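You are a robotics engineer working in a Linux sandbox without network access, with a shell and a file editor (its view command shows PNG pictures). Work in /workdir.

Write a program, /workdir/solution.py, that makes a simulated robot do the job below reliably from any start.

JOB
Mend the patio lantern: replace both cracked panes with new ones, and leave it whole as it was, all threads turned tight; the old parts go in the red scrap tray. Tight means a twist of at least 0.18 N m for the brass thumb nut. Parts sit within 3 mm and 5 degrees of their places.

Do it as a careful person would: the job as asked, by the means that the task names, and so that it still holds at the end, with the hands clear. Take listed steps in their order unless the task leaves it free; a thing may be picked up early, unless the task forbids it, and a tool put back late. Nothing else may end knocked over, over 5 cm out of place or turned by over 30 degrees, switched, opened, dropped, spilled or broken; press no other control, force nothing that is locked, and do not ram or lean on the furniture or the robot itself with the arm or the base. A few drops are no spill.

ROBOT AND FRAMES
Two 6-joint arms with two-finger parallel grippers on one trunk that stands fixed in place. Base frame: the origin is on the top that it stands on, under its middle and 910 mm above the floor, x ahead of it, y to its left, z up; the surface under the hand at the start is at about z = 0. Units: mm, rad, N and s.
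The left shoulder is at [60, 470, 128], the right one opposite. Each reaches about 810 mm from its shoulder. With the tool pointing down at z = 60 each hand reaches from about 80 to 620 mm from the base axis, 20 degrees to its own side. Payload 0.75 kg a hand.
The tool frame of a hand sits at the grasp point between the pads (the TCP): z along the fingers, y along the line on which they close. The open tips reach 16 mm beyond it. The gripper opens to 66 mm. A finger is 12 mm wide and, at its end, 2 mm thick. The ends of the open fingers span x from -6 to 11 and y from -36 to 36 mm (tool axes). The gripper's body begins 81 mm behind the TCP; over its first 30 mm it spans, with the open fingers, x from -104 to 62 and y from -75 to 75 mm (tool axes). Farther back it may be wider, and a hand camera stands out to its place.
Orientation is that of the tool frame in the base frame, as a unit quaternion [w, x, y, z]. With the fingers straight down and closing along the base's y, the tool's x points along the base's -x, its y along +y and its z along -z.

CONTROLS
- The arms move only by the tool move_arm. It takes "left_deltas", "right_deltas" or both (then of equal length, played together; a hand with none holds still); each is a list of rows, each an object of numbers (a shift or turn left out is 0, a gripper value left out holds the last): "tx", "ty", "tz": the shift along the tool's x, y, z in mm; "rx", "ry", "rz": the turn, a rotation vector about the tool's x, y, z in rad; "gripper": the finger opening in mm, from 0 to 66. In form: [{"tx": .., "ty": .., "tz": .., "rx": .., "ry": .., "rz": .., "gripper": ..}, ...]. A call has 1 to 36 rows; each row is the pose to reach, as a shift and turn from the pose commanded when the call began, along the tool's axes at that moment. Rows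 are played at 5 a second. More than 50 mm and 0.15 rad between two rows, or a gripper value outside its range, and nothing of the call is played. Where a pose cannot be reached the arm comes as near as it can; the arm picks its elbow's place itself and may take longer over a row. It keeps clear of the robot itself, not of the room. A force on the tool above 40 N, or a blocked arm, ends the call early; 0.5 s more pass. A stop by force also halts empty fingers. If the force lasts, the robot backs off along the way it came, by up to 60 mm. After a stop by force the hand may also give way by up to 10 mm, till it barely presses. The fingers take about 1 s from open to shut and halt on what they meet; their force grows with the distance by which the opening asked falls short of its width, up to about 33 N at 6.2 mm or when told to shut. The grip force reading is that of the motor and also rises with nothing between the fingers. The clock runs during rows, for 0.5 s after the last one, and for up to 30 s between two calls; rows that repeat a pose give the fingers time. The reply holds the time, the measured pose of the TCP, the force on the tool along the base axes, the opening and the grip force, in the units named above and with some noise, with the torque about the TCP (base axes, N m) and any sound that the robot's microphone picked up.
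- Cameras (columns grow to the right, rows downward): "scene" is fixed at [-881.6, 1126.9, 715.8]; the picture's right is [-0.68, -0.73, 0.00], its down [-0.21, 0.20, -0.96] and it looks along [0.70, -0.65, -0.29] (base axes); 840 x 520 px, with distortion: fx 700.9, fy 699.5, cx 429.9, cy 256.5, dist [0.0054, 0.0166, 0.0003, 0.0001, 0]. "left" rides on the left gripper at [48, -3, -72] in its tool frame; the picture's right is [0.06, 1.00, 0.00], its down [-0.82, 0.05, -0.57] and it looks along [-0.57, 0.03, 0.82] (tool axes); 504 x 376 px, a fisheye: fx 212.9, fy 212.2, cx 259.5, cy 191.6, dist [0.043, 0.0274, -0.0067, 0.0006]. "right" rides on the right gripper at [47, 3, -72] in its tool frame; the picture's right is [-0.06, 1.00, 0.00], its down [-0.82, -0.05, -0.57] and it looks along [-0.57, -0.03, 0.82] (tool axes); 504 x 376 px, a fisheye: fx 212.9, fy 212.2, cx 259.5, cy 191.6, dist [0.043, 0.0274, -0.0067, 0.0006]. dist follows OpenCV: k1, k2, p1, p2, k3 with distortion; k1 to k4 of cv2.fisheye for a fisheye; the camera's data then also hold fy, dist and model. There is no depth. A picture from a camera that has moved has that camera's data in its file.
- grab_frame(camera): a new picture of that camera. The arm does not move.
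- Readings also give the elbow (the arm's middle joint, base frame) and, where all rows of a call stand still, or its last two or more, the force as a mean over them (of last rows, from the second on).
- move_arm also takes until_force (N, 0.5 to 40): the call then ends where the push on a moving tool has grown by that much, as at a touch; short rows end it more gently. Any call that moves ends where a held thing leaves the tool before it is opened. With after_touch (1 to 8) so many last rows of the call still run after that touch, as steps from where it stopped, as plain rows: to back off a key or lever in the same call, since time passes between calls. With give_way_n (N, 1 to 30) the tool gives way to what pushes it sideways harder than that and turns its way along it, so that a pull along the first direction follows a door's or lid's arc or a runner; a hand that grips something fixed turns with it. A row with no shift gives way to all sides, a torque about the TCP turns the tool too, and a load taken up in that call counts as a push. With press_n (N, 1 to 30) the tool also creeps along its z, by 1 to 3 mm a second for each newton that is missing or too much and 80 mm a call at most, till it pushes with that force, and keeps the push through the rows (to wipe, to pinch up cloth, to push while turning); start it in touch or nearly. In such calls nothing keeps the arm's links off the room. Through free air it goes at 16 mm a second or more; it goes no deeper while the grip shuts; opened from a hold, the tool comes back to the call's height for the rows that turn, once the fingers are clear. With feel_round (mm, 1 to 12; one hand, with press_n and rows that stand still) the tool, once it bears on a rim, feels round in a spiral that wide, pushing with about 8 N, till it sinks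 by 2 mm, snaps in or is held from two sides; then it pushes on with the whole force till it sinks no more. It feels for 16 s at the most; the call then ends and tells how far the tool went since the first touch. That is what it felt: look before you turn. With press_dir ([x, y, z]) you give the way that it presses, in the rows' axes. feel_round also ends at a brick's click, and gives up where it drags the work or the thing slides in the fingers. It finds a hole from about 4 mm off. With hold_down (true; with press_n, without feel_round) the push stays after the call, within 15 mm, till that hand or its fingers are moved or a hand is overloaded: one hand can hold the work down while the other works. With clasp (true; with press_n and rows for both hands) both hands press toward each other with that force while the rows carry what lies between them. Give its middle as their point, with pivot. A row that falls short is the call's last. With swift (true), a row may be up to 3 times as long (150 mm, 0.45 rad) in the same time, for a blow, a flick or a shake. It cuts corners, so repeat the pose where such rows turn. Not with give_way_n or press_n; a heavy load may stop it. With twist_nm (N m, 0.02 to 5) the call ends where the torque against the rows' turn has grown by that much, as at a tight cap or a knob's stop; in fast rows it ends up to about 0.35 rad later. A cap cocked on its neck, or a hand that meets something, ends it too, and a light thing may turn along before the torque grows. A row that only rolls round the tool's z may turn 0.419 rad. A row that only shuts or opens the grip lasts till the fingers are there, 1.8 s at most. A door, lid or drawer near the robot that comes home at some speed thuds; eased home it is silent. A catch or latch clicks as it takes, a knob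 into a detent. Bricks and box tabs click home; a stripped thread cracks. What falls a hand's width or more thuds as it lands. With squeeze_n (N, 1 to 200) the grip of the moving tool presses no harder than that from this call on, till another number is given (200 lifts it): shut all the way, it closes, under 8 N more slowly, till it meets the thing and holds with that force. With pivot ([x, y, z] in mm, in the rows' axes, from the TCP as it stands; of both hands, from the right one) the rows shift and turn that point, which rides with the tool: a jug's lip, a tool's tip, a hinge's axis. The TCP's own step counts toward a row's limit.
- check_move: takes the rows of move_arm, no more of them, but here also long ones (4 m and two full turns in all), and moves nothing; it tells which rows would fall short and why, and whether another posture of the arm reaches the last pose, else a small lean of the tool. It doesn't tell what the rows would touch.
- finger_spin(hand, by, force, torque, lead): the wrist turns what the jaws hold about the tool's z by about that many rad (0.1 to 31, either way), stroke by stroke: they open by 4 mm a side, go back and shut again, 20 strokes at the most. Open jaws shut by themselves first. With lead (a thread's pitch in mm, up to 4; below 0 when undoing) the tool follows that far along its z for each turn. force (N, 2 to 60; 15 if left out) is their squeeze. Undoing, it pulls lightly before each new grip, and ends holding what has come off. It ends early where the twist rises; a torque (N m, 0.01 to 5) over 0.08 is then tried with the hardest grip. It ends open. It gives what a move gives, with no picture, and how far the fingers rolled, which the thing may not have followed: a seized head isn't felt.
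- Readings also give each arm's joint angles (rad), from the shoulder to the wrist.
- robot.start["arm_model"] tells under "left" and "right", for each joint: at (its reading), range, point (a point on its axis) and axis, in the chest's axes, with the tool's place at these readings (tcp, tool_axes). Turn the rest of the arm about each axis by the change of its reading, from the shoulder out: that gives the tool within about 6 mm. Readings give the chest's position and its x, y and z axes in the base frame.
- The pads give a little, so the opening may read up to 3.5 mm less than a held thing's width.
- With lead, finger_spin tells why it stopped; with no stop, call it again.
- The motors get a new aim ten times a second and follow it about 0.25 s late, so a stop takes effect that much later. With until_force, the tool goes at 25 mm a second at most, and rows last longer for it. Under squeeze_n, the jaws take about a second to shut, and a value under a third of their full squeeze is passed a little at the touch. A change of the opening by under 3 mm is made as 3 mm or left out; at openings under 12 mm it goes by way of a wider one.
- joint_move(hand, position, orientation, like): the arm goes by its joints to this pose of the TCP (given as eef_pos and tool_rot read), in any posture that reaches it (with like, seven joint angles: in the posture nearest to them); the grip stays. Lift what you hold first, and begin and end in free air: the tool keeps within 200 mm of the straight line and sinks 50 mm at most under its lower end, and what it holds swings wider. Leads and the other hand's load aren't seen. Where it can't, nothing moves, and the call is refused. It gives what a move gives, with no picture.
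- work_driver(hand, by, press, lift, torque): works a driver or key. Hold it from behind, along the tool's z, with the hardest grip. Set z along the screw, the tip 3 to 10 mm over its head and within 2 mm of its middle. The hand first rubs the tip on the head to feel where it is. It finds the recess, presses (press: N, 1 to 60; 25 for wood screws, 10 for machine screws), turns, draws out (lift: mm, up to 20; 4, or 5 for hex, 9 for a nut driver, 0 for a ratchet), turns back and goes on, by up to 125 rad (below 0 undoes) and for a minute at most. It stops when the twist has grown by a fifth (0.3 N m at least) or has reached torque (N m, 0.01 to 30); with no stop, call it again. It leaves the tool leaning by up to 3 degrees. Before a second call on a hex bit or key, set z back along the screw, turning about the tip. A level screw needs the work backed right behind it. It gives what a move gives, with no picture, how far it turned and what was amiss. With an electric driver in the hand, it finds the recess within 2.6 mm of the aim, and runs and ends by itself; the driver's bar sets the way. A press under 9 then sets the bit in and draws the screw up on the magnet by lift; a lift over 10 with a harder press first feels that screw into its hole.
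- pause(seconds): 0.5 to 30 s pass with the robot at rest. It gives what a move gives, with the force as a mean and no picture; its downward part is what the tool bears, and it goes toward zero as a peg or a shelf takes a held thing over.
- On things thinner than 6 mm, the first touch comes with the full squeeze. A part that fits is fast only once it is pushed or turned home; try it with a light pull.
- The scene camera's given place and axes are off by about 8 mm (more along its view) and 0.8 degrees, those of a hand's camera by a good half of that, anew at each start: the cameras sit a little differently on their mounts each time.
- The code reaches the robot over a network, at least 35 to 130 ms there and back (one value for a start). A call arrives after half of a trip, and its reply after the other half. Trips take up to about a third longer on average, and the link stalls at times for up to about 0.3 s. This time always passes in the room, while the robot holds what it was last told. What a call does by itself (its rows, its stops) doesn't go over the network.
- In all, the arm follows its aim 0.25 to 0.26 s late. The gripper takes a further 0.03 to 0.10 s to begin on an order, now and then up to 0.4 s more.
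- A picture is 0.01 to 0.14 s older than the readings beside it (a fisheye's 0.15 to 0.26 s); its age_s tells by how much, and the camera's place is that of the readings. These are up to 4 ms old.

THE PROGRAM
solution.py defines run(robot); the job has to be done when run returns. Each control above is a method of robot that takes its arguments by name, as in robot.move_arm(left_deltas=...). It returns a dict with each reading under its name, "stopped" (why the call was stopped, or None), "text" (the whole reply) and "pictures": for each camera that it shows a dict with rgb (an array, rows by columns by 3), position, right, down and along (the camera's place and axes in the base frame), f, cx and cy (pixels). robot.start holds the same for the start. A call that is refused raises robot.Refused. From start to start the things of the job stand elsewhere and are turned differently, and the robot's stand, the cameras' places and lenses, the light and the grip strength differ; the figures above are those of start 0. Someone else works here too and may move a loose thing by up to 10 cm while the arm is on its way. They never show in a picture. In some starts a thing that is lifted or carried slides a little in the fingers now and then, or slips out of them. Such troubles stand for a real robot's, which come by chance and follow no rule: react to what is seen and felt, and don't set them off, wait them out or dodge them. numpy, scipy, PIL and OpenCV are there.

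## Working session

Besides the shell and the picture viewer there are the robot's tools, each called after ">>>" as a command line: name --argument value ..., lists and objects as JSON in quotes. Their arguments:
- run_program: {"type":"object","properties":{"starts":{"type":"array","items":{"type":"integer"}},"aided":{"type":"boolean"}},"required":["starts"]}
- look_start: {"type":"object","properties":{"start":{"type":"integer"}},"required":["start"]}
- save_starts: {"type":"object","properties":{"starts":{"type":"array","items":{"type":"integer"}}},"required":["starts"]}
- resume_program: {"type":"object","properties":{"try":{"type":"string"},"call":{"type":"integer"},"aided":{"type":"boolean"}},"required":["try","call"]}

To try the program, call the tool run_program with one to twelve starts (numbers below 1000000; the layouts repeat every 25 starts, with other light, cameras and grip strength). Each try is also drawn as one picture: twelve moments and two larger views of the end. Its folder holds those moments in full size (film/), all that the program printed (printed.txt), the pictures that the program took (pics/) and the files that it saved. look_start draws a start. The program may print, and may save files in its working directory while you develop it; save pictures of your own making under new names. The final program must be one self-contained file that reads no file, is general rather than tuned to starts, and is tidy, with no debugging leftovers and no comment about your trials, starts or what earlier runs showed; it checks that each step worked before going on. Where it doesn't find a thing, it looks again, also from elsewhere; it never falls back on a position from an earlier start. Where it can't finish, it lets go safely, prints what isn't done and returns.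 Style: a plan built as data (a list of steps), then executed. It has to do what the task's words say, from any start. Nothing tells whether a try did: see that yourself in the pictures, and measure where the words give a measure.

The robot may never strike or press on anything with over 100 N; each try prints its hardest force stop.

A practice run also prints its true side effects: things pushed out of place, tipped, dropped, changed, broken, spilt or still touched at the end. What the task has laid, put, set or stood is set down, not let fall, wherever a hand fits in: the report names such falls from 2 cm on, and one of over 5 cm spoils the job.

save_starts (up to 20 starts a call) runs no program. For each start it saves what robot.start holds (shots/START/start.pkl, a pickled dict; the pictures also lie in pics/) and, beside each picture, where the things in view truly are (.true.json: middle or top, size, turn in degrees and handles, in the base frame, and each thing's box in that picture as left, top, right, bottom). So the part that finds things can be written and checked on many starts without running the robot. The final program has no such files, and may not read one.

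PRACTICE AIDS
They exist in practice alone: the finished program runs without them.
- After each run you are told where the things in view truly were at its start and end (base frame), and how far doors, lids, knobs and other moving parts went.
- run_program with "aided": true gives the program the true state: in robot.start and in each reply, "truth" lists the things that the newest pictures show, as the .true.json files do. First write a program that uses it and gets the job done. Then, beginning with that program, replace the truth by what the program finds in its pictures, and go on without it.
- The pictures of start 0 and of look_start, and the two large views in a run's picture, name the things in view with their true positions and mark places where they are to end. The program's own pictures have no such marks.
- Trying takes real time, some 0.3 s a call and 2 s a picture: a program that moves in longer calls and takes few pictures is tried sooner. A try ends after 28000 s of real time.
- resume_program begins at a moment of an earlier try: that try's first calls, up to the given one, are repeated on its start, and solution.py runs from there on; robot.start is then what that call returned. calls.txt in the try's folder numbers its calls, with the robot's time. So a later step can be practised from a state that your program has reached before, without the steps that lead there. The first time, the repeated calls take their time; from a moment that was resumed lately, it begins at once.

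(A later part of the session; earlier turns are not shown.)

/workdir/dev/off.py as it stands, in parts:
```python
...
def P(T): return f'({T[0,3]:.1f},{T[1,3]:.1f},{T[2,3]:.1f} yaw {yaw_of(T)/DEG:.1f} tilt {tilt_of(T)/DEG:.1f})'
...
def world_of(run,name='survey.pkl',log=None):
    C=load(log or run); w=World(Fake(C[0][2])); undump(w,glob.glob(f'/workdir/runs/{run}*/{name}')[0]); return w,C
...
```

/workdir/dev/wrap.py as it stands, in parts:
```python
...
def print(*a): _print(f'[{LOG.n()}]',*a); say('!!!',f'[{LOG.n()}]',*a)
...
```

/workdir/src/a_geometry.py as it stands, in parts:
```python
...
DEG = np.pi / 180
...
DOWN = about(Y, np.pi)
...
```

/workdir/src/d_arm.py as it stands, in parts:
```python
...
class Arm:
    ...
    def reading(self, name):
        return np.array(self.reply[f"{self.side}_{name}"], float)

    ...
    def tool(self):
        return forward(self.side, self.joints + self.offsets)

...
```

```bash
cd /workdir && cat src/j_panes.py src/k_plan.py src/l_run.py; cat dev/wrap.py dev/full.py dev/mk.sh dev/res.py dev/x4.py dev/off.py dev/ed.py
```

```text
# --------------------------------------------------------------------- panes

BOTH_WAYS = (np.eye(4), about(Z, np.pi))
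NEAR_CORNER, TILT = X * PANE_HALF, 3 * DEG
MEETING = np.array([330.0, 0.0, 420.0])


def corner_first(seat, height, along, tilt=TILT):
    """A pane over its seat, tilted so that its near corner is the lowest, at this height in the lantern."""
    return seat @ shift(along, 0, height - PANE_FLOOR) @ about(Y, tilt) @ pose(-NEAR_CORNER)


def window_seat(world, arm, L, window):
    """The place of a pane in a window; if the arm can, with the near corner at the long stud, where there is room."""
    seats = [WINDOWS[window] @ way for way in BOTH_WAYS]
    options = [[L @ P @ PANE_GRASP for P in (seat, corner_first(seat, 152, 45.3), seat @ shift(z=124))]
               for seat in seats]
    index = world.handiest(arm, options, 24, world.obstacles(("lantern",)),
                           [float(np.prod(carry(seat, NEAR_CORNER)[:2]) < 0) for seat in seats])
    if index is None:
        raise Trouble("a window of the lantern is out of reach")
    return L @ seats[index]


def block_grasp(world, arm, block, slot, skip=()):
    """The tool pose to take a new pane with, leaning in the pane's plane as little as the reach allows."""
    grasps = [block @ SLOTS[slot] @ way @ PANE_GRASP @ about(Y, lean * DEG)
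              for way, lean in product(BOTH_WAYS, range(-45, 46, 5))]
    obstacles = world.obstacles(("block", *skip))
    obstacles += [(block, (60, 55, 0, 34)), (block @ SLOTS[1 - slot], (47, 5, 0, 113))]
    index = world.handiest(arm, [[T, shift(z=36) @ T] for T in grasps], 24, obstacles,
                           [20 * lean_of(T) for T in grasps])
    return None if index is None else grasps[index]


def note_pane_fall(world, T):
    """A pane has slipped from the fingers at T: if that was in a slot or in a window, it stands there now."""
    def within(place, height):
        x, y, z = carry(inv(place), T[:3, 3])
        return max(abs(x), abs(y)) < 5 and z < height

    is_old = len(world.stocked) == len(SLOTS)
    world.stocked |= {k for k, slot in enumerate(SLOTS) if within(world.poses["block"] @ slot, 60)}
    for k in [k for k in world.empty if within(world.poses["lantern"] @ WINDOWS[k], PANE_HEIGHT + 12 * is_old)]:
        world.empty.remove(k)
        if is_old:
            world.cracked.add(k)


def pull_pane(world, window):
    """Draw a cracked pane up out of its grooves."""
    arm = world.worker
    T = approach(world, arm, "lantern", lambda L: window_seat(world, arm, L, window) @ PANE_GRASP, 50, 24,
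                 carry(WINDOWS[window], Z * PANE_HEIGHT))
    seize(arm, "pane", T @ inv(PANE_GRASP))
    world.cracked.remove(window)
    world.empty.add(window)
    T = arm.tool
    arm.follow(arm.straight(T, shift(z=12) @ T, 3) + arm.straight(shift(z=12) @ T, shift(z=123) @ T, 7))


def hand_over(world, giver):
    """Pass the pane to the other hand, which takes it by the opposite edge."""
    taker = world.other(giver)
    toward = -SIDE[giver.side] * Y
    panes = [pose(MEETING - toward * PANE_HEIGHT / 2, np.c_[up, np.cross(toward, up), toward]) for up in (Z, -Z)]
    world.rest(taker)
    first = world.handiest(giver, [[P @ inv(giver.load.pose)] for P in panes], 3, [TABLE])
    if first is None:
        raise Trouble("the hands can't meet")
    world.travel(giver, panes[first] @ inv(giver.load.pose))
    flipped = [giver.tool @ giver.load.pose @ shift(z=PANE_HEIGHT) @ about(X, np.pi) @ way for way in BOTH_WAYS]
    second = world.handiest(taker, [[P @ PANE_GRASP @ shift(z=-70)] for P in flipped], 44, [TABLE])
    if second is None:
        raise Trouble("the hands can't meet")
    T = flipped[second] @ PANE_GRASP
    world.travel(taker, T @ shift(z=-70), 44)
    taker.line(T, 8)
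    taker.settle(T, 1.5)
    seize(taker, "pane", flipped[second])
    giver.load = None
    giver.grip(44)
    giver.line(giver.tool @ shift(z=-60), 10)
    world.rest(giver)


def laying(foot, way, slope):
    """Tool poses to lay a pane down from its lower edge at foot: gripped, and then resting on the lower finger."""
    gripped = foot @ about(X, slope - np.pi / 2) @ way @ PANE_GRASP
    lower_pad = -33 * np.sign(gripped[2, 1]) * Y
    poses = [gripped]
    for angle, depth in zip(np.linspace(slope - 16 * DEG, 7.5 * DEG, 5)[1:], np.linspace(-9, 3, 5)[1:]):
        edge = carry(foot, PANE_HEIGHT * np.array([0, np.cos(angle), np.sin(angle)]))
        poses.append(pose(edge - carry(gripped, lower_pad + Z * depth)) @ gripped)
    return poses + [pose(22 * foot[:3, 1]) @ poses[-1]]


def tray_laying(world, arm, count):
    """The handiest way for an arm to lay the first or second pane in the tray, or None."""
    tray = world.poses["tray"]
    floor = TRAY_FLOOR + 3 * (count - 1)
    options = []
    for yaw, slope, way in product(np.arange(0, 360, 15) * DEG, (45 * DEG, 55 * DEG, 65 * DEG), BOTH_WAYS):
        turn = about(Z, yaw)
        extent = np.abs(turn[:2, :2]) @ (PANE_HALF, PANE_HEIGHT / 2)
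        middle = -(np.array([117, 82]) - 12 - extent) * np.clip(2 * turn[:2, 1], -1, 1)
        foot = tray @ shift(*middle, floor) @ turn @ shift(y=-PANE_HEIGHT / 2)
        if extent[1] < 70:
            poses = laying(foot, way, slope)
            options.append([poses[0], shift(z=45) @ poses[0], shift(z=50) @ poses[-1], *poses[1:]])
    load, arm.load = arm.load, None
    index = world.handiest(arm, options, 66, world.obstacles(("tray",))[1:] + world.tray_rims(),
                           [-3 * lean_of(poses[0]) for poses in options])
    arm.load = load
    return None if index is None else options[index]


def lay_in_tray(world, arm, count):
    """Stand the pane's far edge on the tray's floor and let it down on the lower finger."""
    poses = tray_laying(world, arm, count)
    if poses is None:
        raise Trouble("the tray is out of reach")
    gripped, over, away, *lowering = poses
    world.travel(arm, over)
    touch_down(arm, gripped, 25)
    arm.load = None
    arm.follow([arm.joints], lead=0, relax=False)
    arm.grip(66)
    stops = [arm.tool, *lowering, away]
    arm.follow([q for first, last in zip(stops, stops[1:]) for q in arm.straight(first, last, 5)])


def panes_in_tray(world, arm):
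    """Look into the tray and count the panes by how much they pale its red floor."""
    locate(world, arm, "tray", here=False)
    floor = list(product(range(-110, 111, 4), range(-75, 76, 4), [TRAY_FLOOR]))
    pixels = arm.view.project(carry(inv(arm.view.pose) @ world.poses["tray"], floor))
    rgb = arm.view.colours(pixels)
    paleness = rgb[:, 1:].mean(axis=1) / (rgb[:, 0] + 0.05)
    paleness[(likeness("black", rgb) > 0.5) | ~arm.view.inside(pixels)] = 1
    return np.digitize(paleness.mean(), (0.26, 0.42))


def scrap_pane(world, count):
    """Take a cracked pane out of the lantern and lay it in the tray, which then holds so many."""
    worker, helper = world.worker, world.other(world.worker)
    layer = next((arm for arm in (worker, helper) if tray_laying(world, arm, count)), None)
    if layer is None:
        raise Trouble("the tray is out of reach")
    if len(world.cracked) > 2 - count:
        locate(world, layer, "tray", here=False)
        world.rest(helper)
        pull_pane(world, min(world.cracked))
    if worker.load and tray_laying(world, worker, count) is None:
        hand_over(world, worker)
    layer = next((arm for arm in (helper, worker) if arm.load), layer)
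    if layer.load:
        lay_in_tray(world, layer, count)
    if panes_in_tray(world, layer) < count:
        raise Trouble("the pane is not to be seen in the tray")
    world.rest(helper)


def fetch_pane(world):
    """Take a new pane out of the block, with the working hand if that reaches it."""
    base = pose(shoulder(world.worker.side))
    slots = sorted(world.stocked, key=lambda k: apart(world.poses["block"] @ SLOTS[k], base))
    arm, slot = next(((arm, slot) for arm, slot in product((world.worker, world.other(world.worker)), slots)
                      if block_grasp(world, arm, world.poses["block"], slot) is not None), (None, None))
    if arm is None:
        raise Trouble("there is no new pane within reach")
    world.rest(world.other(arm))
    T = approach(world, arm, "block", lambda block: block_grasp(world, arm, block, slot), 50, 24,
                 carry(SLOTS[slot], Z * 26))
    pane = world.poses["block"] @ SLOTS[slot]
    seize(arm, "pane", pane @ BOTH_WAYS[int(pane[:3, 0] @ T[:3, 0] < 0)])
    world.stocked.remove(slot)
    lift(arm, 60, 34)


def regrip(world, arm):
    """Stand the pane on the table between the loosened fingers and take it anew, square and at the right height."""
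    T = free_place(world, arm)
    world.travel(arm, arm.above(T, 40))
    touch_down(arm, T, 25)
    pane, arm.load = levelled(arm.tool @ arm.load.pose, Z * 0), None
    pane[2, 3] = 0
    try:
        arm.follow([arm.joints], lead=0, relax=False)
        arm.grip(12)
        arm.line(pane @ PANE_GRASP, 5)
        arm.settle(pane @ PANE_GRASP)
    finally:
        seize(arm, "pane", pane)
    lift(arm, 50)


def pane_tint(view, T, height, along, across):
    """How bluish a view is on a level grid of points of the pane at T."""
    points = np.array([[(x, y, height) for x in along] for y in across])
    r, g, b = np.moveaxis(view.colours(view.project(carry(T, points))), -1, 0)
    return ((g + b) / 2 - r) / (r + g + b + 0.08)


def pane_ends(view, T):
    """By how much the lower and the upper edge of the pane show longer in a view than they would at T."""
    along = np.arange(28, 66, 0.25)
    table = np.median(pane_tint(view, T, 0, along[len(along) // 2:], (-16, 16)))
    tint = pane_tint(view, T, 0, along, (-0.7, 0, 0.7)).mean(axis=0) - table
    lower = along[np.argmax(np.r_[tint[:-1], 0] < max(0.3 * np.median(tint[:12]), 0.013))]
    along = np.arange(34, 54, 0.25)
    tint = ndimage.gaussian_filter(pane_tint(view, T, PANE_HEIGHT, along, np.arange(-0.75, 0.8, 0.25)), (0, 2.5))
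    sideways, lengthways = np.mean(np.gradient(tint), axis=1)
    upper = along[np.argmin(lengthways + 0.45 * np.abs(sideways))]
    return lower - PANE_HALF, upper - PANE_HALF


def measure_pane(world, arm):
    """Look at the pane in the hand against the bare table; True if it sits square and about where it should."""
    world.travel(arm, arm.above(free_place(world, arm), 120))
    lower, upper = pane_ends(arm.look(), inv(PANE_GRASP @ arm.mount))
    square = abs(upper - lower) < 2.0
    tilt = 0 if square else (upper - lower) / PANE_HEIGHT
    arm.load = as_load("pane", inv(PANE_GRASP) @ shift(lower) @ about(Y, tilt))
    return square and abs(lower) < 3.5


def square_up(world, arm, anew):
    """Make sure of how the pane sits in the hand."""
    for _ in range(4):
        if anew or np.linalg.norm(rotvec(arm.load.pose @ PANE_GRASP)) > 2 * DEG:
            regrip(world, arm)
        if measure_pane(world, arm):
            return
        anew = True
    raise Trouble("the pane doesn't sit square in the hand")


def slide_in(world, arm, seat):
    """Lower the pane into its grooves, one corner after the other; False if it doesn't go in."""
    near = carry(arm.load.pose, NEAR_CORNER)
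    across = [sweep(np.r_[seat[:2, 1], 0], width) for width in (2, 3.5)]
    swings = [sweep((0, 0, 0.5 / PANE_HALF), width) for width in (2, 3.5, 5)]

    def holding(height, along, tilt):
        return corner_first(seat, height, along, tilt) @ inv(arm.load.pose)

    arm.line(holding(153, 45.3, TILT), 4)
    for stage, searches in (((139, 45.3, TILT), across), ((138.5, 47.2, TILT), []), ((131.5, 47, TILT), swings)):
        slip = sink(arm, holding(*stage), near, searches, steer=searches is across)
        if slip is None:
            return False
        seat = slip @ seat
    for height, stride in ((120, 6), (46, 14), (20, 1.6)):
        if not descend(arm, holding(height, PANE_HALF, 0), near, stride, touch=8):
            return carry(arm.tool, near)[2] < seat[2, 3] + 6
    return False


def fit_pane(world, count):
    """Put a new pane into an empty window, so that so many are fitted."""
    def target(L):
        return corner_first(window_seat(world, arm, L, window), 151, 45.3) @ inv(arm.load.pose)

    if len(world.empty) <= 2 - count:
        return
    arm, helper, window = world.worker, world.other(world.worker), min(world.empty)
    if not arm.load and not helper.load:
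        fetch_pane(world)
    if not arm.load:
        hand_over(world, helper)
    for attempt, offset in enumerate((0, 0.9, -0.9, 0, 1.8, -1.8)):
        square_up(world, arm, attempt == 3)
        for rise in (36, 6):
            T = hover(world, arm, "lantern", target, rise, None, carry(WINDOWS[window], Z * 115))
        seat = min((world.poses["lantern"] @ WINDOWS[window] @ way for way in BOTH_WAYS),
                   key=lambda seat: -seat[:3, 0] @ T[:3, 0])
        if slide_in(world, arm, seat @ shift(y=offset)):
            world.empty.remove(window)
            let_go(arm, 55)
            return
        arm.line(corner_first(seat, 153, 45.3, 0) @ inv(arm.load.pose), 6)
    raise Trouble("a new pane doesn't go into its grooves")

# ---------------------------------------------------------------------- plan

def clear_hands(world):
    for arm in world.arms:
        world.rest(arm)


Step = namedtuple("Step", "words action arguments")
PLAN = [Step("survey the table", survey, ()),
        Step("find the cracked panes", find_cracks, ()),
        Step("walk the lantern within reach", walk_within_reach, ()),
        Step("take off the first nut", unscrew, ("first nut",)),
        Step("take off the second nut", unscrew, ("second nut",)),
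        Step("take off the roof", lift_off, ("roof",)),
        Step("take off the frame", lift_off, ("frame",)),
        Step("scrap the first cracked pane", scrap_pane, (1,)),
        Step("scrap the second cracked pane", scrap_pane, (2,)),
        Step("fit the first new pane", fit_pane, (1,)),
        Step("fit the second new pane", fit_pane, (2,)),
        Step("put back the frame", put_back, ("frame",)),
        Step("put back the roof", put_back, ("roof",)),
        Step("put back the first nut", put_back, ("first nut",)),
        Step("tighten the first nut", tighten, ("first nut",)),
        Step("put back the second nut", put_back, ("second nut",)),
        Step("tighten the second nut", tighten, ("second nut",)),
        Step("walk the lantern home", walk_home, ()),
        Step("clear the hands", clear_hands, ())]


def back_off(world):
    """After a trouble, get both hands into free air."""
    for arm in world.arms:
        if not arm.anchored:
            arm.anchor()
        if world.gaps(arm, [arm.joints])[0] < 15 and not arm.load:
            arm.grip(min(arm.opening + 14, 66))
        for _ in range(3):
            if world.gaps(arm, [arm.joints])[0] < 15:
                lift(arm, 45, 30)


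def look_round(world):
    """Look at all things anew, since one that is in the way may have been moved."""
    for name in list(world.poses):
        arm = min(world.arms, key=lambda arm: apart(world.poses[name], pose(shoulder(arm.side))))
        world.rest(world.other(arm))
        locate(world, arm, name, here=False)
    clear_hands(world)


def perform(world, step):
    """Try a step until it has worked; False if it won't."""
    for attempt in range(6):
        try:
            if attempt:
                back_off(world)
                gather_fallen(world)
            if attempt == 3:
                look_round(world)
            step.action(world, *step.arguments)
            return True
        except (Trouble, world.robot.Refused) as trouble:
            print(f"{step.words}: {trouble}")
            if isinstance(trouble, Slip) and trouble.name == "pane":
                note_pane_fall(world, trouble.pose)
            elif isinstance(trouble, Slip):
                note_fall(world, trouble.name, trouble.pose)
    return False


def put_away(world):
    """Set down whatever the hands still hold: a pane in the tray, a part on the table."""
    for arm in world.arms:
        if arm.load and arm.load.name == "pane":
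            if tray_laying(world, arm, 2) is None:
                hand_over(world, arm)
                arm = world.other(arm)
            lay_in_tray(world, arm, 2)
    if any(arm.load for arm in world.arms):
        park(world)


def run(robot):
    world = World(robot)
    for number, step in enumerate(PLAN):
        if not perform(world, step):
            for action in (back_off, put_away, clear_hands):
                perform(world, Step("let go safely", action, ()))
            print("Not done: " + "; ".join(later.words for later in PLAN[number:]) + ".")
            return
    print("The lantern is mended.")

# ======================================================================= development wrapper
import pickle, time, traceback
np.set_printoptions(precision=2,suppress=True,linewidth=200)
OUT=open('out.txt','w',buffering=1)
_print=print
def say(*a): _print(*a,file=OUT)
def print(*a): _print(f'[{LOG.n()}]',*a); say('!!!',f'[{LOG.n()}]',*a)
class Log:
    def __init__(s,robot): s.r=robot; s.calls=[]; s.start=robot.start; s.Refused=robot.Refused; s.calls.append(('start',{},robot.start)); s.t=robot.start.get('t',0); s.base=0
    def __getattr__(s,n):
        def f(**k):
            r=getattr(s.r,n)(**k); s.calls.append((n,k,r)); s.t=r.get('t',s.t)
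            extra=[l for l in r['text'].split('\n') if not l.startswith(('t:','left_','right_','chest','left joints','right joints','taken','stops so far'))]
            if extra: say('   #',s.n(),n,extra)
            return r
        return f
    def n(s): return len(s.calls)-1+s.base
    def save(s): pickle.dump(s.calls,open('log.pkl','wb'))
LOG=None
def trace(name,show,owner=None):
    g=globals(); f=getattr(owner,name) if owner else g[name]
    def w(*a,**k):
        t=time.process_time(); r=f(*a,**k)
        m=show(r,*a,**k)
        if m is not None: say(f'[{LOG.n()} t{LOG.t:.0f}] {name}',m,f'({time.process_time()-t:.1f}s)' if time.process_time()-t>1 else '')
        return r
    if owner: setattr(owner,name,w)
    else: g[name]=w
def P(T): return f'({T[0,3]:.1f},{T[1,3]:.1f},{T[2,3]:.1f} yaw {yaw_of(T)/DEG:.1f} tilt {tilt_of(T)/DEG:.1f})'
def TW(T): return twist(T)*[1,1,1,57.3,57.3,57.3]
def FT(a): return f"F {a.reading('contact_force')} o {a.opening}"
def TRUTH(names):
    r=LOG.calls[-1][2]
    return ' '.join(f"<{t['name']} {t['centre']} {t['yaw']} {t['tilt']}>" for t in r.get('truth',[]) if 'centre' in t and any(t['name'].endswith(n) for n in names))
TN={'lantern':['patio lantern'],'block':['block'],'tray':['tray'],'roof':['roof'],'frame':['frame'],'first nut':['nut'],'second nut':['nut']}
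trace('recognise',lambda r,w,v,n,*a,**k:f'{v.arm.side} {n} '+('NONE' if r is None else f'{P(v.pose@r.pose)} q {r.quality:.2f} n {r.count} ')+TRUTH(TN[n]))
trace('fit_mount',lambda r,s,v:f'{s} {TW(inv(MOUNT[s])@r)}')
trace('crack_marks',lambda r,*a:' '.join(f'{k}:{n}/{s:.2f}' for k,(n,s) in enumerate(r) if n>100) or None)
trace('plan_walk',lambda r,*a:str(None if r is None else [(int(np.sign(i[0])),int(np.sign(i[1])),round(i[2]/DEG)) for i in r]))
trace('pivot',lambda r,w,c,an:f'{c} {an/DEG:.0f} -> {P(w.poses["lantern"])}')
trace('approach',lambda r,w,a,n,*x,**k:f'{a.side} {n} at {P(r@DOWN)} err {TW(inv(r)@a.tool)} q {a.joints}')
trace('seize',lambda r,a,n,T:f'{a.side} {n} {FT(a)}')
trace('measure_load',lambda r,w,v:f'{r} {v.load.name} in hand {TW(v.arm.load.pose@DOWN)}')
trace('match_nut',lambda r,v,at,l:None if r[0]<0.7 else f'{v.arm.side} d {np.linalg.norm(at-v.pose[:3,3]):.0f} s {r[0]:.2f} {P(r[1])} mid {carry(r[1],Z*8.5)} '+TRUTH(['nut']))
trace('free_place',lambda r,w,a:f'{a.side} {a.load.name} {P(r@a.load.pose)} lean {lean_of(r)/DEG:.0f}')
trace('descend',lambda r,a,l,p=(0,0,0),*x,**k:f'{r} z {carry(l,p)[2]:.1f} miss {carry(a.tool,p)-carry(l,p)} bear {a.bearing:.1f} {FT(a)}')
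trace('touch_down',lambda r,a,T,*x:f'{(a.tool-T)[2,3]:.1f} at {P(a.tool@a.load.pose)}')
trace('jiggle',lambda r,a,p,m:f'{len(m)} -> {carry(a.tool,p)} bear {a.bearing:.1f}',Arm)
trace('felt_place',lambda r,T,t:f'{(r-T)[:2,3]} grip {(t[0]-T)[:2,3]} end {(t[1]-T)[:2,3]}')
trace('comes_free',lambda r,a:f'{r} {a.bearing:.1f}')
trace('pane_ends',lambda r,*a:f'{r[0]:.1f} {r[1]:.1f}')
trace('resisting_twist',lambda r,a:f'{r:.2f} q5 {a.joints[5]:.2f}')
trace('panes_in_tray',lambda r,*a:f'{r}')
trace('measure_pane',lambda r,w,a:f'{r}')
def dump(world,path):
    d={k:v for k,v in world.__dict__.items() if k not in('robot','arms','sightings')}
    d={k:(('arm',v.side) if isinstance(v,Arm) else v) for k,v in d.items()}
    arms=[{k:(tuple(v) if isinstance(v,Load) else v) for k,v in a.__dict__.items() if k not in('robot','view')} for a in world.arms]
    for a in arms: a['reply']={k:v for k,v in a['reply'].items() if k!='pictures'}
    pickle.dump((d,arms,LOG.n()),open(path,'wb'))
def undump(world,path):
    d,arms,n=pickle.load(open(path,'rb'))
    for a,s in zip(world.arms,arms):
        a.__dict__.update(s); a.load=Load(*a.load) if a.load else None
    for k,v in d.items(): setattr(world,k,[a for a in world.arms if a.side==v[1]][0] if isinstance(v,tuple) and v[:1]==('arm',) else v)
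    LOG.base=n
def steps(robot,first=0,last=99,source=None):
    w=World(robot)
    if source: undump(w,f'/workdir/runs/{source}/step{first}.pkl')
    for i,step in list(enumerate(PLAN))[first:last+1]:
        dump(w,f'step{i}.pkl'); say(f'=== STEP {i} call {LOG.n()} t {LOG.t:.0f}: {step.words}')
        if not perform(w,step): print('GAVE UP at',i); return w
        if i==0: say('misfit',calibrate(w),[a.offsets/DEG for a in w.arms],{n:P(T) for n,T in w.poses.items()})
        if i==1: say('cracked',w.cracked)
    dump(w,f'step{i+1}.pkl'); say(f'=== END call {LOG.n()} t {LOG.t:.0f}')
    return w
def run(robot):
    global LOG
    LOG=Log(robot)
    try: main(LOG)
    except Exception: say(traceback.format_exc()); print('FAILED',traceback.format_exc()[-120:])
    finally: LOG.save()
def main(robot): steps(robot)
cd /workdir; cat src/[a-z]_*.py dev/wrap.py "$@" > solution.py
import sys,re,glob,os
run,first=sys.argv[1],int(sys.argv[2]); last=int(sys.argv[3]) if len(sys.argv)>3 else 99
d=glob.glob(f'/workdir/runs/{run}*')[0]
open('/workdir/dev/cur.py','w').write(f'def main(robot): steps(robot,{first},{last},"{os.path.basename(d)}")\n')
os.system('sh /workdir/dev/mk.sh dev/cur.py')
print(os.path.basename(d),[l for l in open(d+'/out.txt') if l.startswith(f'=== STEP {first} ')])
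def main(robot):
    w=steps(robot,0,3)
    arm=w.worker; name='first nut'; rng=np.random.default_rng(int(abs(w.poses['lantern'][0,3])*10))
    def one(w,k):
        fetch(w,name)
        S=seat_of(w,name); L=w.poses['lantern']; out=unit((S-L)[:3,3]*(1,1,0)); here=arm.tool[:3,3]
        if k==0: at=S[:3,3]+np.cross(Z,out)*18-out*14+Z*32; way=np.zeros(3)
        elif k==1: at=S[:3,3]+out*14+Z*32; way=unit((here-at)*(1,1,0))*30
        elif k==2: at=L[:3,3]+unit((here-L[:3,3])*(1,1,0))*105+Z*188; way=np.zeros(3)
        elif k==3: at=w.poses['block'][:3,3]+(20,10,150); way=np.zeros(3)
        else:
            at=here+(S[:3,3]-here)*rng.uniform(0.1,0.7); at[2]=rng.uniform(120,190); way=unit((S[:3,3]-here)*(1,1,0))*40*rng.choice([-1,1])
        T=with_roll(arm,pose(at)@inv(arm.load.pose),0)
        T=arm.above(T,1); w.travel(arm,T)
        arm.load=None
        if way.any(): arm.line(pose(way)@T,14,gripper=38)
        else: arm.grip(38)
        arm.call('pause',seconds=1.5)
        say('DROPPED',k,at,way)
        note_fall(w,name,arm.tool)
    for k in range(7):
        if not perform(w,Step(f'drop {k}',one,(k,))): return
        dump(w,f'step{20+k}.pkl'); say(f'=== STEP {20+k} call {LOG.n()}')
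        if not perform(w,Step(f'gather {k}',gather_fallen,())): return
    perform(w,PLAN[13])
"offline harness: all of src + helpers"
import glob,pickle,sys,time
for f in sorted(glob.glob('/workdir/src/[a-z]_*.py')): exec(compile(open(f).read(),f,'exec'))
np.set_printoptions(precision=2,suppress=True,linewidth=190)
def load(run): return pickle.load(open(glob.glob(f'/workdir/runs/{run}*/log.pkl')[0],'rb'))
def P(T): return f'({T[0,3]:.1f},{T[1,3]:.1f},{T[2,3]:.1f} yaw {yaw_of(T)/DEG:.1f} tilt {tilt_of(T)/DEG:.1f})'
class Fake:
    def __init__(s,start): s.start=start
def undump(world,path):
    d,arms,*_=pickle.load(open(path,'rb'))
    for a,s in zip(world.arms,arms):
        a.__dict__.update(s); a.load=Load(*a.load) if a.load else None
    for k,v in d.items(): setattr(world,k,[a for a in world.arms if a.side==v[1]][0] if isinstance(v,tuple) and v[:1]==('arm',) else v)
def world_of(run,name='survey.pkl',log=None):
    C=load(log or run); w=World(Fake(C[0][2])); undump(w,glob.glob(f'/workdir/runs/{run}*/{name}')[0]); return w,C
def views_of(w,C):
    last=None
    for i,(n,k,r) in enumerate(C):
        if 'left_eef_pos' in r: last=r
        if n=='grab_frame' and k['camera']!='scene':
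            a=w.arms[k['camera']=='right']; keep=a.reply; a.reply=last
            v=View(r['pictures'][k['camera']]); v.arm,v.joints,v.opening,v.pose,v.tool,v.call=a,a.joints,a.opening,a.tool@a.mount,a.tool,i
            a.reply=keep; v.load=None; yield v
def draw(view,outs=(),scale=3,crop=None,extra=(),text=None):
    im=np.clip(view.rgb[...,::-1]*190,0,255).astype(np.uint8)
    im=cv2.resize(im,None,fx=scale,fy=scale,interpolation=cv2.INTER_CUBIC)
    Q=lambda p:tuple(int(v) for v in np.round(((p+0.5)*scale-0.5)*16))
    for o,T in outs:
        e=o.misfit(T)
        for p,r in zip(view.project(carry(T,o.points)),e):
            cv2.circle(im,Q(p),20,(0,255,0) if abs(r)<0.5 else (0,255,255) if abs(r)<1 else (0,0,255),-1,cv2.LINE_AA,4)
    for p in extra: cv2.circle(im,Q(p),20,(255,0,255),-1,cv2.LINE_AA,4)
    if crop: im=im[int(crop[1]*scale):int(crop[3]*scale),int(crop[0]*scale):int(crop[2]*scale)].copy()
    if text: cv2.putText(im,str(text),(4,16),0,0.55,(0,255,255),2)
    return im
def grid(ims,cols,out='/workdir/dev/m.png'):
    ims=list(ims)
    while len(ims)%cols: ims.append(ims[0]*0)
    cv2.imwrite(out,np.vstack([np.hstack(ims[i:i+cols]) for i in range(0,len(ims),cols)]))
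def sub(path,old,new,count=1):
    path='/workdir/'+path
    s=open(path).read(); assert old in s,(path,old); open(path,'w').write(s.replace(old,new,count))
def swap(path,name,new):
    "replace a top-level def (or method) by name"
    import re
    path='/workdir/'+path; s=open(path).read()
    m=re.search(r'^( *)def '+name+r'\(.*?(?=^\1\S|^\S|\Z)',s,re.S|re.M); assert m,name
    # extend: regex stops at the first line of the same or lower indent after the def line
    start=m.start(); ind=m.group(1); lines=s[start:].split('\n'); n=1
    while n<len(lines) and (not lines[n].strip() or lines[n].startswith(ind+' ')): n+=1
    while not lines[n-1].strip(): n-=1
    open(path,'w').write(s[:start]+new.strip('\n')+'\n'+'\n'.join(lines[n:]))
```

```bash
cd /workdir && cat runs/042_start51/printed.txt; grep -v '^   #' runs/042_start51/out.txt | tail -40 | cut -c1-260
```

```text
[108] walk the lantern within reach: the right arm can't get above [189. -10. 195.]
[109] walk the lantern within reach: the right arm can't get above [189.  -9. 195.]
[110] walk the lantern within reach: the right arm can't get above [189.  -9. 196.]
[111] walk the lantern within reach: the right arm can't get above [189.  -9. 196.]
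[112] walk the lantern within reach: the right arm can't get above [189.  -9. 196.]
[113] walk the lantern within reach: the right arm can't get above [189.  -9. 196.]
[113] GAVE UP at 2
[113] FAILED rld, arm, name, world.poses[name]) is None:
                                    ~~~~~~~~~~~^^^^^^
KeyError: 'first nut'

[79 t192] plan_walk [(-1, -1, -41), (-1, 1, -21), (-1, -1, -18)] 
[82 t196] recognise left lantern (165.6,-21.1,0.8 yaw 72.2 tilt 0.2) q 0.95 n 202 <patio lantern [167.0, -20.0, 85.0] 72.0 0> 
[83 t200] approach left lantern at (165.1,-20.6,192.8 yaw -122.8 tilt 18.0) err [ 0.08 -0.1  -0.13  0.05  0.07  0.24] q [-1.27  0.35  1.23 -0.24  1.34  0.88] 
[97 t223] recognise left lantern (227.1,-20.5,0.8 yaw 30.6 tilt 0.2) q 0.94 n 201 <patio lantern [229.0, -19.0, 85.0] 30.0 0> 
[97 t223] pivot [-68. -68.  -0.] -41 -> (227.0,-19.7,0.8 yaw 30.6 tilt 0.0) 
[97 t223] plan_walk [(-1, 1, -21)] 
[102 t238] recognise right lantern (227.6,-18.8,1.2 yaw 30.1 tilt 0.3) q 0.96 n 251 <patio lantern [229.0, -19.0, 85.0] 30.0 0> 
[103 t241] approach right lantern at (226.6,-19.0,193.2 yaw 60.1 tilt 0.0) err [-0.28 -0.02 -0.85  0.02 -0.11 -0.08] q [ 1.23  0.44  1.06 -0.04  1.62  0.11] 
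!!! [108] walk the lantern within reach: the right arm can't get above [189. -10. 195.]
!!! [109] walk the lantern within reach: the right arm can't get above [189.  -9. 195.]
!!! [110] walk the lantern within reach: the right arm can't get above [189.  -9. 196.]
!!! [111] walk the lantern within reach: the right arm can't get above [189.  -9. 196.]
!!! [112] walk the lantern within reach: the right arm can't get above [189.  -9. 196.]
!!! [113] walk the lantern within reach: the right arm can't get above [189.  -9. 196.]
!!! [113] GAVE UP at 2
Traceback (most recent call last):
  File "solution.py", line 2325, in run
    try: main(LOG)
         ~~~~^^^^^
  File "solution.py", line 2349, in main
    if not perform(w,Step(f'drop {k}',one,(k,))): return
           ~~~~~~~^^^^^^^^^^^^^^^^^^^^^^^^^^^^^^
  File "solution.py", line 2213, in perform
    step.action(world, *step.arguments)
    ~~~~~~~~~~~^^^^^^^^^^^^^^^^^^^^^^^^
  File "solution.py", line 2332, in one
    fetch(w,name)
    ~~~~~^^^^^^^^
  File "solution.py", line 1691, in fetch
    take_up(world, name)
    ~~~~~~~^^^^^^^^^^^^^
  File "solution.py", line 1675, in take_up
    if part_grasp(world, arm, name, world.poses[name]) is None:
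                                    ~~~~~~~~~~~^^^^^^
KeyError: 'first nut'

!!! [113] FAILED rld, arm, name, world.poses[name]) is None:
                                    ~~~~~~~~~~~^^^^^^
KeyError: 'first nut'
```

```bash
cd /workdir && for s in 57 58 59; do echo == $s; cat runs/042_start$s/printed.txt; grep -n 'DROPPED\|=== STEP 2' runs/042_start$s/out.txt; done; cat dev/t69.py
```

```text
== 57
[226] gather 1: the right hand can't get at the first nut
[230] gather 1: the right hand can't get at the first nut
[234] gather 1: the right hand can't get at the first nut
[238] gather 1: the right hand can't get at the first nut
[242] gather 1: the right hand can't get at the first nut
[246] gather 1: the right hand can't get at the first nut
47:=== STEP 2 call 70 t 149: walk the lantern within reach
88:DROPPED 0 [213.96  62.03 188.95] [0. 0. 0.]
89:=== STEP 20 call 186
104:DROPPED 1 [192.15  36.88 188.95] [29.67  4.46 -0.  ]
105:=== STEP 21 call 222
== 58
[177] gather 1: the left hand can't get at the first nut
[181] gather 1: the left hand can't get at the first nut
[185] gather 1: the left hand can't get at the first nut
[189] gather 1: the left hand can't get at the first nut
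[193] gather 1: the left hand can't get at the first nut
[197] gather 1: the left hand can't get at the first nut
40:=== STEP 2 call 68 t 143: walk the lantern within reach
68:DROPPED 0 [201.86 -84.08 190.38] [0. 0. 0.]
69:=== STEP 20 call 130
85:DROPPED 1 [227.72 -63.11 190.38] [ 18.19 -23.85  -0.  ]
86:=== STEP 21 call 169
== 59
[275] drop 2: the fingers don't get round the first nut
[324] gather 2: the left hand can't get at the first nut
[328] gather 2: the left hand can't get at the first nut
[332] gather 2: the left hand can't get at the first nut
[336] gather 2: the left hand can't get at the first nut
[340] gather 2: the left hand can't get at the first nut
[344] gather 2: the left hand can't get at the first nut
44:=== STEP 2 call 66 t 167: walk the lantern within reach
80:DROPPED 0 [340.34 -52.2  189.49] [0. 0. 0.]
81:=== STEP 20 call 167
98:DROPPED 1 [368.73 -69.58 189.49] [ 16.86 -24.81  -0.  ]
99:=== STEP 21 call 211
134:DROPPED 2 [ 294.73 -175.55  188.49] [0. 0. 0.]
135:=== STEP 22 call 317
exec(open('/workdir/dev/off.py').read())
s=int(sys.argv[1])
w,C=world_of(f'041_start{s}','step20.pkl')
L=w.poses['lantern']; name='first nut'
def setq(arm,q):
    T=forward(arm.side,q); s=SIDE[arm.side]
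    x,y,z,w=Rotation.from_matrix(T[:3,:3]).as_quat()
    arm.reply=dict(arm.reply); arm.reply[arm.side+'_eef_pos']=T[:3,3].tolist(); arm.reply[arm.side+'_tool_rot']=[w,x,y,z]
    qq=q*[s,1,1,s,1,s]; arm.reply[arm.side+'_joint angles']=np.insert(qq,2,0).tolist()
for a in w.arms: setq(a,a.need(pose(shoulder(a.side)+(250,0,210))@DOWN))
def can(T):
    w.poses[name]=T
    for i,a in enumerate((w.worker,w.other(w.worker))):
        G=part_grasp(w,a,name,T)
        if G is not None: return (str(int(round(lean_of(G)/DEG/10))) if i==0 else 'abcde'[int(round(lean_of(G)/DEG/10))])
    return '#'
t0=time.time()
print('roof')
for y in range(70,-1,-10):
    print(''.join((can(flat(*carry(L,(x,y,0))[:2],157,0)) if np.hypot(x,y)>52 and np.hypot(x-52.5,y-52.5)>15 else '.') for x in range(0,71,10)))
print(time.time()-t0)
print('table')
for x in range(560,0,-45):
    row=''
    for y in range(400,-501,-45):
        p=np.array([x,y,0.]); lv=w.level(p)
        near=min(box_gap(p+Z*5,w.poses[n],KINDS[n].hull[0]) for n in ('lantern','block'))
        row+= '.' if near<12 else can(flat(x,y,lv,0))
    print(x,row,flush=True)
print(time.time()-t0)
```

```bash
cd /workdir && cat > dev/t70.py <<'E'
exec(open('/workdir/dev/off.py').read())
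w,C=world_of('042_start51','step2.pkl')
a=w.arms[1]
print(a.offsets/DEG)
for i in range(102,114):
    n,k,r=C[i]
    if 'right_eef_pos' in r:
        a.reply=r; print(i,n,np.round(a.joints,4),P(a.tool@DOWN),a.opening,a.reading('contact_force'), r['stopped'])
E
python dev/t70.py; grep -n 'recognise\|pivot\|plan_walk' runs/041_start51/out.txt | sed -n 1,200p | tail -30 | cut -c1-200
```

```text
[-0.95 -0.36  0.32  2.13  1.    3.37]
103 move_arm [ 1.23  0.44  1.06 -0.04  1.62  0.11] (226.8,-18.8,194.0 yaw 60.2 tilt 0.1) 60.0 [ 0.1 -1.1 -0.7] None
104 move_arm [ 1.23  0.44  1.06 -0.04  1.62  0.11] (226.2,-19.5,193.8 yaw 60.2 tilt 0.1) 33.1 [0.5 2.3 1.3] None
105 move_arm [ 1.28  0.44  1.06 -0.09  1.63  0.15] (214.2,-16.5,198.7 yaw 60.3 tilt 2.9) 33.3 [  8.9  -3.1 -15.2] None
106 move_arm [ 1.32  0.44  1.06 -0.05  1.63  0.15] (189.1,-9.1,195.1 yaw 62.6 tilt 0.9) 33.1 [-1.5  3.8 -3.8] None
107 move_arm [ 1.32  0.44  1.06 -0.05  1.63  0.15] (189.2,-9.0,195.1 yaw 62.6 tilt 0.9) 33.1 [0.5 3.9 3.7] None
108 move_arm [ 1.32  0.44  1.06 -0.05  1.63  0.15] (189.3,-9.5,195.3 yaw 62.6 tilt 1.0) 60.3 [-1.7 -4.7 -3.3] None
109 move_arm [ 1.32  0.45  1.06 -0.05  1.64  0.15] (189.4,-9.3,195.5 yaw 62.6 tilt 1.0) 66.1 [-0.1 -0.2 -0.1] None
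110 move_arm [ 1.32  0.45  1.05 -0.05  1.64  0.15] (189.4,-9.3,195.6 yaw 62.6 tilt 1.0) 66.1 [0.  0.1 0.3] None
111 move_arm [ 1.32  0.44  1.06 -0.05  1.63  0.15] (189.4,-9.2,195.6 yaw 62.6 tilt 0.9) 66.1 [ 0.6  1.2 -0.4] None
112 move_arm [ 1.32  0.44  1.06 -0.05  1.63  0.15] (189.4,-9.1,195.7 yaw 62.6 tilt 0.9) 66.1 [ 0.2  0.1 -0.6] None
113 move_arm [ 1.32  0.44  1.06 -0.05  1.63  0.15] (189.3,-9.3,195.8 yaw 62.6 tilt 0.9) 66.1 [0.  0.2 0.2] None
18:[36 t67] recognise right lantern (154.8,-2.2,-0.2 yaw 84.5 tilt 0.0) q 0.94 n 193 <patio lantern [159.0, -4.0, 85.0] 84.0 0> 
19:[39 t74] recognise right lantern (154.7,-1.8,0.2 yaw 84.3 tilt 0.0) q 0.96 n 216 <patio lantern [159.0, -4.0, 85.0] 84.0 0> 
20:[42 t80] recognise right block (196.9,-205.9,0.6 yaw 88.6 tilt 1.1) q 1.00 n 79 <pane block [201.0, -208.0, 17.0] 88.0 0> 
22:[46 t93] recognise left lantern (150.4,1.9,5.4 yaw 83.9 tilt 1.1) q 1.00 n 152 <patio lantern [159.0, -4.0, 85.0] 84.0 0> 
23:[49 t104] recognise left lantern (154.2,-9.2,5.2 yaw 83.5 tilt 0.6) q 0.88 n 206 <patio lantern [159.0, -4.0, 85.0] 84.0 0> 
24:[52 t114] recognise left lantern (156.4,-3.1,0.7 yaw 84.3 tilt 0.3) q 0.98 n 232 <patio lantern [159.0, -4.0, 85.0] 84.0 0> 
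25:[55 t123] recognise left lantern (156.2,-4.3,0.2 yaw 84.3 tilt 0.2) q 0.92 n 213 <patio lantern [159.0, -4.0, 85.0] 84.0 0> 
26:[58 t131] recognise left lantern (157.0,-3.1,1.0 yaw 84.3 tilt 0.2) q 0.97 n 229 <patio lantern [159.0, -4.0, 85.0] 84.0 0> 
27:[61 t139] recognise left lantern (156.9,-3.8,0.5 yaw 84.2 tilt 0.3) q 0.91 n 115 <patio lantern [159.0, -4.0, 85.0] 84.0 0> 
28:[64 t148] recognise left tray (231.2,238.2,-2.4 yaw 99.7 tilt 0.2) q 0.94 n 167 <red scrap tray [235.0, 238.0, 15.0] 100.0 0> 
45:[65 t173] plan_walk [(-1, -1, -12), (-1, 1, -24), (-1, -1, -36), (-1, 1, -12)] 
46:[65 t173] plan_walk [(-1, -1, -12), (-1, 1, -24), (-1, -1, -36), (-1, 1, -12)] 
47:[65 t173] plan_walk [(-1, -1, -12), (-1, 1, -24), (-1, -1, -36), (-1, 1, -12)] 
48:[68 t183] recognise left lantern (157.5,-5.0,1.1 yaw 84.3 tilt 0.1) q 0.91 n 214 <patio lantern [159.0, -4.0, 85.0] 84.0 0> 
50:[82 t209] recognise left lantern (175.3,2.6,0.9 yaw 72.3 tilt 0.2) q 0.95 n 211 <patio lantern [177.0, 4.0, 85.0] 72.0 0> 
51:[82 t209] pivot [-68. -68.  -0.] -12 -> (174.8,3.3,0.9 yaw 72.3 tilt 0.0) (1.1s)
52:[82 t209] plan_walk [(-1, 1, -18), (-1, -1, -39), (-1, 1, -18)] 
53:[85 t212] recognise left lantern (175.3,2.3,0.8 yaw 72.2 tilt 0.2) q 0.94 n 217 <patio lantern [177.0, 4.0, 85.0] 72.0 0> 
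55:[98 t236] recognise left lantern (180.3,-24.4,0.9 yaw 54.0 tilt 0.3) q 0.95 n 206 <patio lantern [182.0, -23.0, 85.0] 54.0 0> 
56:[98 t236] pivot [-68.  68.  -0.] -18 -> (180.4,-23.5,0.9 yaw 54.0 tilt 0.0) (1.1s)
57:[98 t236] plan_walk [(-1, -1, -41), (-1, 1, -15)] 
58:[103 t251] recognise right lantern (180.6,-23.8,1.1 yaw 53.7 tilt 0.4) q 0.95 n 244 <patio lantern [182.0, -23.0, 85.0] 54.0 0> 
60:[119 t280] recognise right lantern (238.5,-42.2,1.0 yaw 12.7 tilt 0.4) q 0.96 n 257 <patio lantern [242.0, -41.0, 85.0] 13.0 0> 
61:[119 t280] pivot [-68. -68.  -0.] -41 -> (238.2,-41.0,1.0 yaw 12.7 tilt 0.0) (1.5s)
62:[119 t280] plan_walk [(-1, 1, -12)] 
63:[122 t286] recognise right lantern (239.7,-40.7,1.2 yaw 12.7 tilt 0.3) q 0.98 n 252 <patio lantern [242.0, -41.0, 85.0] 13.0 0> 
65:[134 t308] recognise right lantern (225.7,-52.2,1.2 yaw 1.1 tilt 0.2) q 0.98 n 248 <patio lantern [228.0, -52.0, 85.0] 1.0 0> 
66:[134 t308] pivot [-68.  68.  -0.] -12 -> (225.2,-52.0,1.2 yaw 1.1 tilt 0.0) (1.2s)
67:[134 t308] plan_walk [] 
69:[138 t319] recognise right lantern (223.8,-53.1,1.6 yaw 1.0 tilt 0.4) q 1.00 n 195 <patio lantern [228.0, -52.0, 85.0] 1.0 0> 
```

```bash
cd /workdir && cat > dev/t70.py <<'E'
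exec(open('/workdir/dev/off.py').read())
w,C=world_of('042_start51','step2.pkl')
a=w.arms[1]
for i in range(104,109):
    n,k,r=C[i]
    print(i,n,{x:y for x,y in k.items() if x!='right_deltas'})
    for row in k.get('right_deltas',[]): print('    ',{x:round(y,3) for x,y in row.items()})
    print(r['text'][:900])
    print([ (t['name'],t.get('centre'),t.get('yaw'),t.get('tilt')) for t in r.get('truth',[]) if 'lantern' in t['name']][:2])
E
python dev/t70.py; ls runs/042_start51 runs/042_start51/film; tail -12 runs/042_start51/calls.txt | cut -c1-200
```

```text
104 move_arm {'squeeze_n': 200}
     {'gripper': 0.0}
     {'gripper': 0.0}
t: 242.6
left_eef_pos: [312.4, 471.0, 337.5]
left_tool_rot: [0.009, -0.018, 1.0, 0.004]
left_contact_force: [0.4, -0.5, -0.2]
left_mean force: [0.14, 0.1, 0.04]
left_torque: [0.01, 0.03, 0.04]
left_opening: 60.3
left_gripper_force: 0.2
left_joint angles: [0.002, -0.302, 0.0, 1.517, -0.009, 1.909, 0.035]
left_elbow: [27.9, 469.8, 431.9]
right_eef_pos: [227.3, -14.6, 192.6]
right_tool_rot: [0.017, -0.533, 0.846, -0.009]
right_contact_force: [0.5, 2.3, 1.3]
right_mean force: [0.38, 0.47, -0.17]
right_torque: [0.0, 0.44, -0.01]
right_opening: 33.1
right_gripper_force: 32.5
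right_joint angles: [1.234, 0.443, 0.0, 1.065, -0.035, 1.62, 0.106]
right_elbow: [120.1, -298.0, 372.9]
right joints allow a turn about the tool's z of: [2.793, -3.142]
chest position: [0.1, 0.1, 127.8]
chest axes: [[1.0, 0.0, 0.0], [0.0, 1.0, 0.0], [0.0, 0.0, 1.0]]
[('patio lantern', [229.0, -19.0, 85.0], 30.0, 0), ('lantern pane', [227.0, -209.0, 65.0], 88.0, 2)]
105 move_arm {}
     {'tx': 1.658, 'ty': 3.617, 'tz': -14.257, 'rx': -0.0, 'ry': -0.025, 'rz': -0.004}
     {'tx': 2.285, 'ty': 8.24, 'tz': -15.402, 'rx': 0.001, 'ry': -0.027, 'rz': -0.009}
     {'tx': 2.953, 'ty': 12.859, 'tz': -16.517, 'rx': 0.003, 'ry': -0.028, 'rz': -0.015}
     {'tx': 3.66, 'ty': 17.473, 'tz': -17.602, 'rx': 0.004, 'ry': -0.03, 'rz': -0.02}
     {'tx': 4.407, 'ty': 22.08, 'tz': -18.657, 'rx': 0.006, 'ry': -0.032, 'rz': -0.026}
     {'tx': 5.193, 'ty': 26.681, 'tz': -19.681, 'rx': 0.008, 'ry': -0.033, 'rz': -0.031}
     {'tx': 6.018, 'ty': 31.273, 'tz': -20.675, 'rx': 0.009, 'ry': -0.035, 'rz': -0.037}
     {'tx': 6.882, 'ty': 35.857, 'tz': -21.639, 'rx': 0.011, 'ry': -0.036, 'rz': -0.042}
t: 244.8
left_eef_pos: [312.4, 470.9, 337.5]
left_tool_rot: [0.009, -0.018, 1.0, 0.004]
left_contact_force: [0.4, 0.0, 0.5]
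left_torque: [0.02, -0.09, -0.01]
left_opening: 60.3
left_gripper_force: 0.1
left_joint angles: [0.002, -0.302, 0.0, 1.517, -0.009, 1.909, 0.035]
left_elbow: [26.9, 470.0, 431.9]
right_eef_pos: [215.1, -11.4, 197.9]
right_tool_rot: [0.035, -0.533, 0.845, -0.028]
right_contact_force: [8.9, -3.1, -15.2]
right_torque: [0.08, -0.25, -0.02]
right_opening: 33.3
right_gripper_force: 33.0
right_joint angles: [1.281, 0.44, 0.0, 1.054, -0.089, 1.632, 0.148]
right_elbow: [111.9, -295.9, 374.0]
right joints allow a turn about the tool's z of: [2.793, -3.142]
chest position: [0.1, 0.1, 127.8]
chest axes: [[1.0, 0.0, -0.0001], [0.0, 1.0, 0.0], [0.0001, 0.0, 1.0]]
[('patio lantern', [223.0, -17.0, 90.0], 31.0, 3), ('lantern pane', [227.0, -209.0, 65.0], 88.0, 2)]
106 move_arm {}
     {'tx': -0.068, 'ty': -2.547, 'tz': 11.35, 'rx': 0.001, 'ry': 0.02, 'rz': 0.001}
t: 245.5
left_eef_pos: [312.4, 470.9, 337.5]
left_tool_rot: [0.009, -0.018, 1.0, 0.004]
left_contact_force: [-0.1, -0.7, 0.0]
left_torque: [0.04, 0.01, 0.02]
left_opening: 60.3
left_gripper_force: 0.1
left_joint angles: [0.002, -0.302, 0.0, 1.517, -0.009, 1.909, 0.035]
left_elbow: [26.9, 470.0, 431.9]
right_eef_pos: [189.8, -4.1, 194.0]
right_tool_rot: [0.02, -0.55, 0.835, -0.016]
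right_contact_force: [-1.5, 3.8, -3.8]
right_torque: [-0.26, -0.03, -0.07]
right_opening: 33.1
right_gripper_force: 33.3
right_joint angles: [1.319, 0.445, 0.0, 1.059, -0.051, 1.63, 0.148]
right_elbow: [104.8, -293.1, 373.1]
right joints allow a turn about the tool's z of: [2.793, -3.142]
chest position: [0.1, 0.1, 127.8]
chest axes: [[1.0, 0.0, 0.0], [0.0, 1.0, 0.0], [0.0, 0.0, 1.0]]
[('patio lantern', [193.0, -9.0, 85.0], 34.0, 0), ('lantern pane', [227.0, -209.0, 65.0], 88.0, 2)]
107 move_arm {}
     {'tx': 0.916, 'ty': 5.316, 'tz': 6.671, 'rx': -0.003, 'ry': 0.02, 'rz': -0.001}
     {'tx': 0.916, 'ty': 5.316, 'tz': 6.671, 'rx': -0.003, 'ry': 0.02, 'rz': -0.001}
     {'tx': 0.916, 'ty': 5.316, 'tz': 6.671, 'rx': -0.003, 'ry': 0.02, 'rz': -0.001}
     {'tx': 0.916, 'ty': 5.316, 'tz': 6.671, 'rx': -0.003, 'ry': 0.02, 'rz': -0.001}
t: 246.9
left_eef_pos: [312.4, 470.9, 337.5]
left_tool_rot: [0.009, -0.018, 1.0, 0.004]
left_contact_force: [-0.2, 0.2, -0.5]
left_mean force: [0.39, -0.26, -0.32]
left_torque: [-0.02, 0.03, 0.0]
left_opening: 60.3
left_gripper_force: 0.2
left_joint angles: [0.002, -0.302, 0.0, 1.517, -0.009, 1.909, 0.035]
left_elbow: [26.9, 470.0, 431.9]
right_eef_pos: [189.9, -4.0, 194.0]
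right_tool_rot: [0.02, -0.55, 0.835, -0.016]
right_contact_force: [0.5, 3.9, 3.7]
right_mean force: [0.94, 3.2, 1.61]
right_torque: [-0.26, 0.15, -0.01]
right_opening: 33.1
right_gripper_force: 32.0
right_joint angles: [1.319, 0.445, 0.0, 1.059, -0.051, 1.63, 0.148]
right_elbow: [104.8, -293.1, 373.1]
right joints allow a turn about the tool's z of: [2.793, -3.142]
chest position: [0.1, 0.1, 127.8]
chest axes: [[1.0, 0.0, 0.0], [0.0, 1.0, 0.0], [0.0, 0.0, 1.0]]
[('patio lantern', [193.0, -9.0, 85.0], 34.0, 0), ('lantern pane', [227.0, -209.0, 65.0], 88.0, 2)]
108 move_arm {'squeeze_n': 200}
     {'gripper': 60.0}
     {'gripper': 60.0}
t: 248.0
left_eef_pos: [312.3, 470.9, 337.6]
left_tool_rot: [0.009, -0.018, 1.0, 0.004]
left_contact_force: [0.4, -0.3, -0.4]
left_mean force: [0.71, -0.05, 0.09]
left_torque: [-0.01, -0.04, -0.04]
left_opening: 60.3
left_gripper_force: 0.0
left_joint angles: [0.002, -0.302, 0.0, 1.517, -0.009, 1.909, 0.035]
left_elbow: [26.9, 470.0, 431.9]
right_eef_pos: [190.0, -4.5, 194.1]
right_tool_rot: [0.019, -0.55, 0.835, -0.017]
right_contact_force: [-1.7, -4.7, -3.3]
right_mean force: [-0.56, -2.89, -2.04]
right_torque: [0.1, -0.07, 0.01]
right_opening: 60.3
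right_gripper_force: 0.0
right_joint angles: [1.319, 0.443, 0.0, 1.059, -0.051, 1.634, 0.148]
right_elbow: [104.8, -293.1, 373.1]
right joints allow a turn about the tool's z of: [2.793, -3.142]
chest position: [0.1, 0.1, 127.8]
chest axes: [[1.0, 0.0, 0.0], [0.0, 1.0, 0.0], [0.0, 0.0, 1.0]]
[('patio lantern', [193.0, -9.0, 85.0], 34.0, 0), ('lantern pane', [227.0, -209.0, 65.0], 88.0, 2)]
runs/042_start51:
calls.txt
film
film.png
log.pkl
out.txt
pics
printed.txt
solution.py
step0.pkl
step1.pkl
step2.pkl

runs/042_start51/film:
00_0s.png
01_19s.png
02_37s.png
03_59s.png
04_72s.png
05_92s.png
06_110s.png
07_133s.png
08_162s.png
09_191s.png
10_212s.png
11_253s.png
102 237.6 s grab_frame
103 241.2 s move_arm
104 242.6 s move_arm
105 244.8 s move_arm
106 245.5 s move_arm
107 246.9 s move_arm
108 248.0 s move_arm
109 249.2 s move_arm
110 250.2 s move_arm
111 251.1 s move_arm
112 252.1 s move_arm
113 253.1 s move_arm
```

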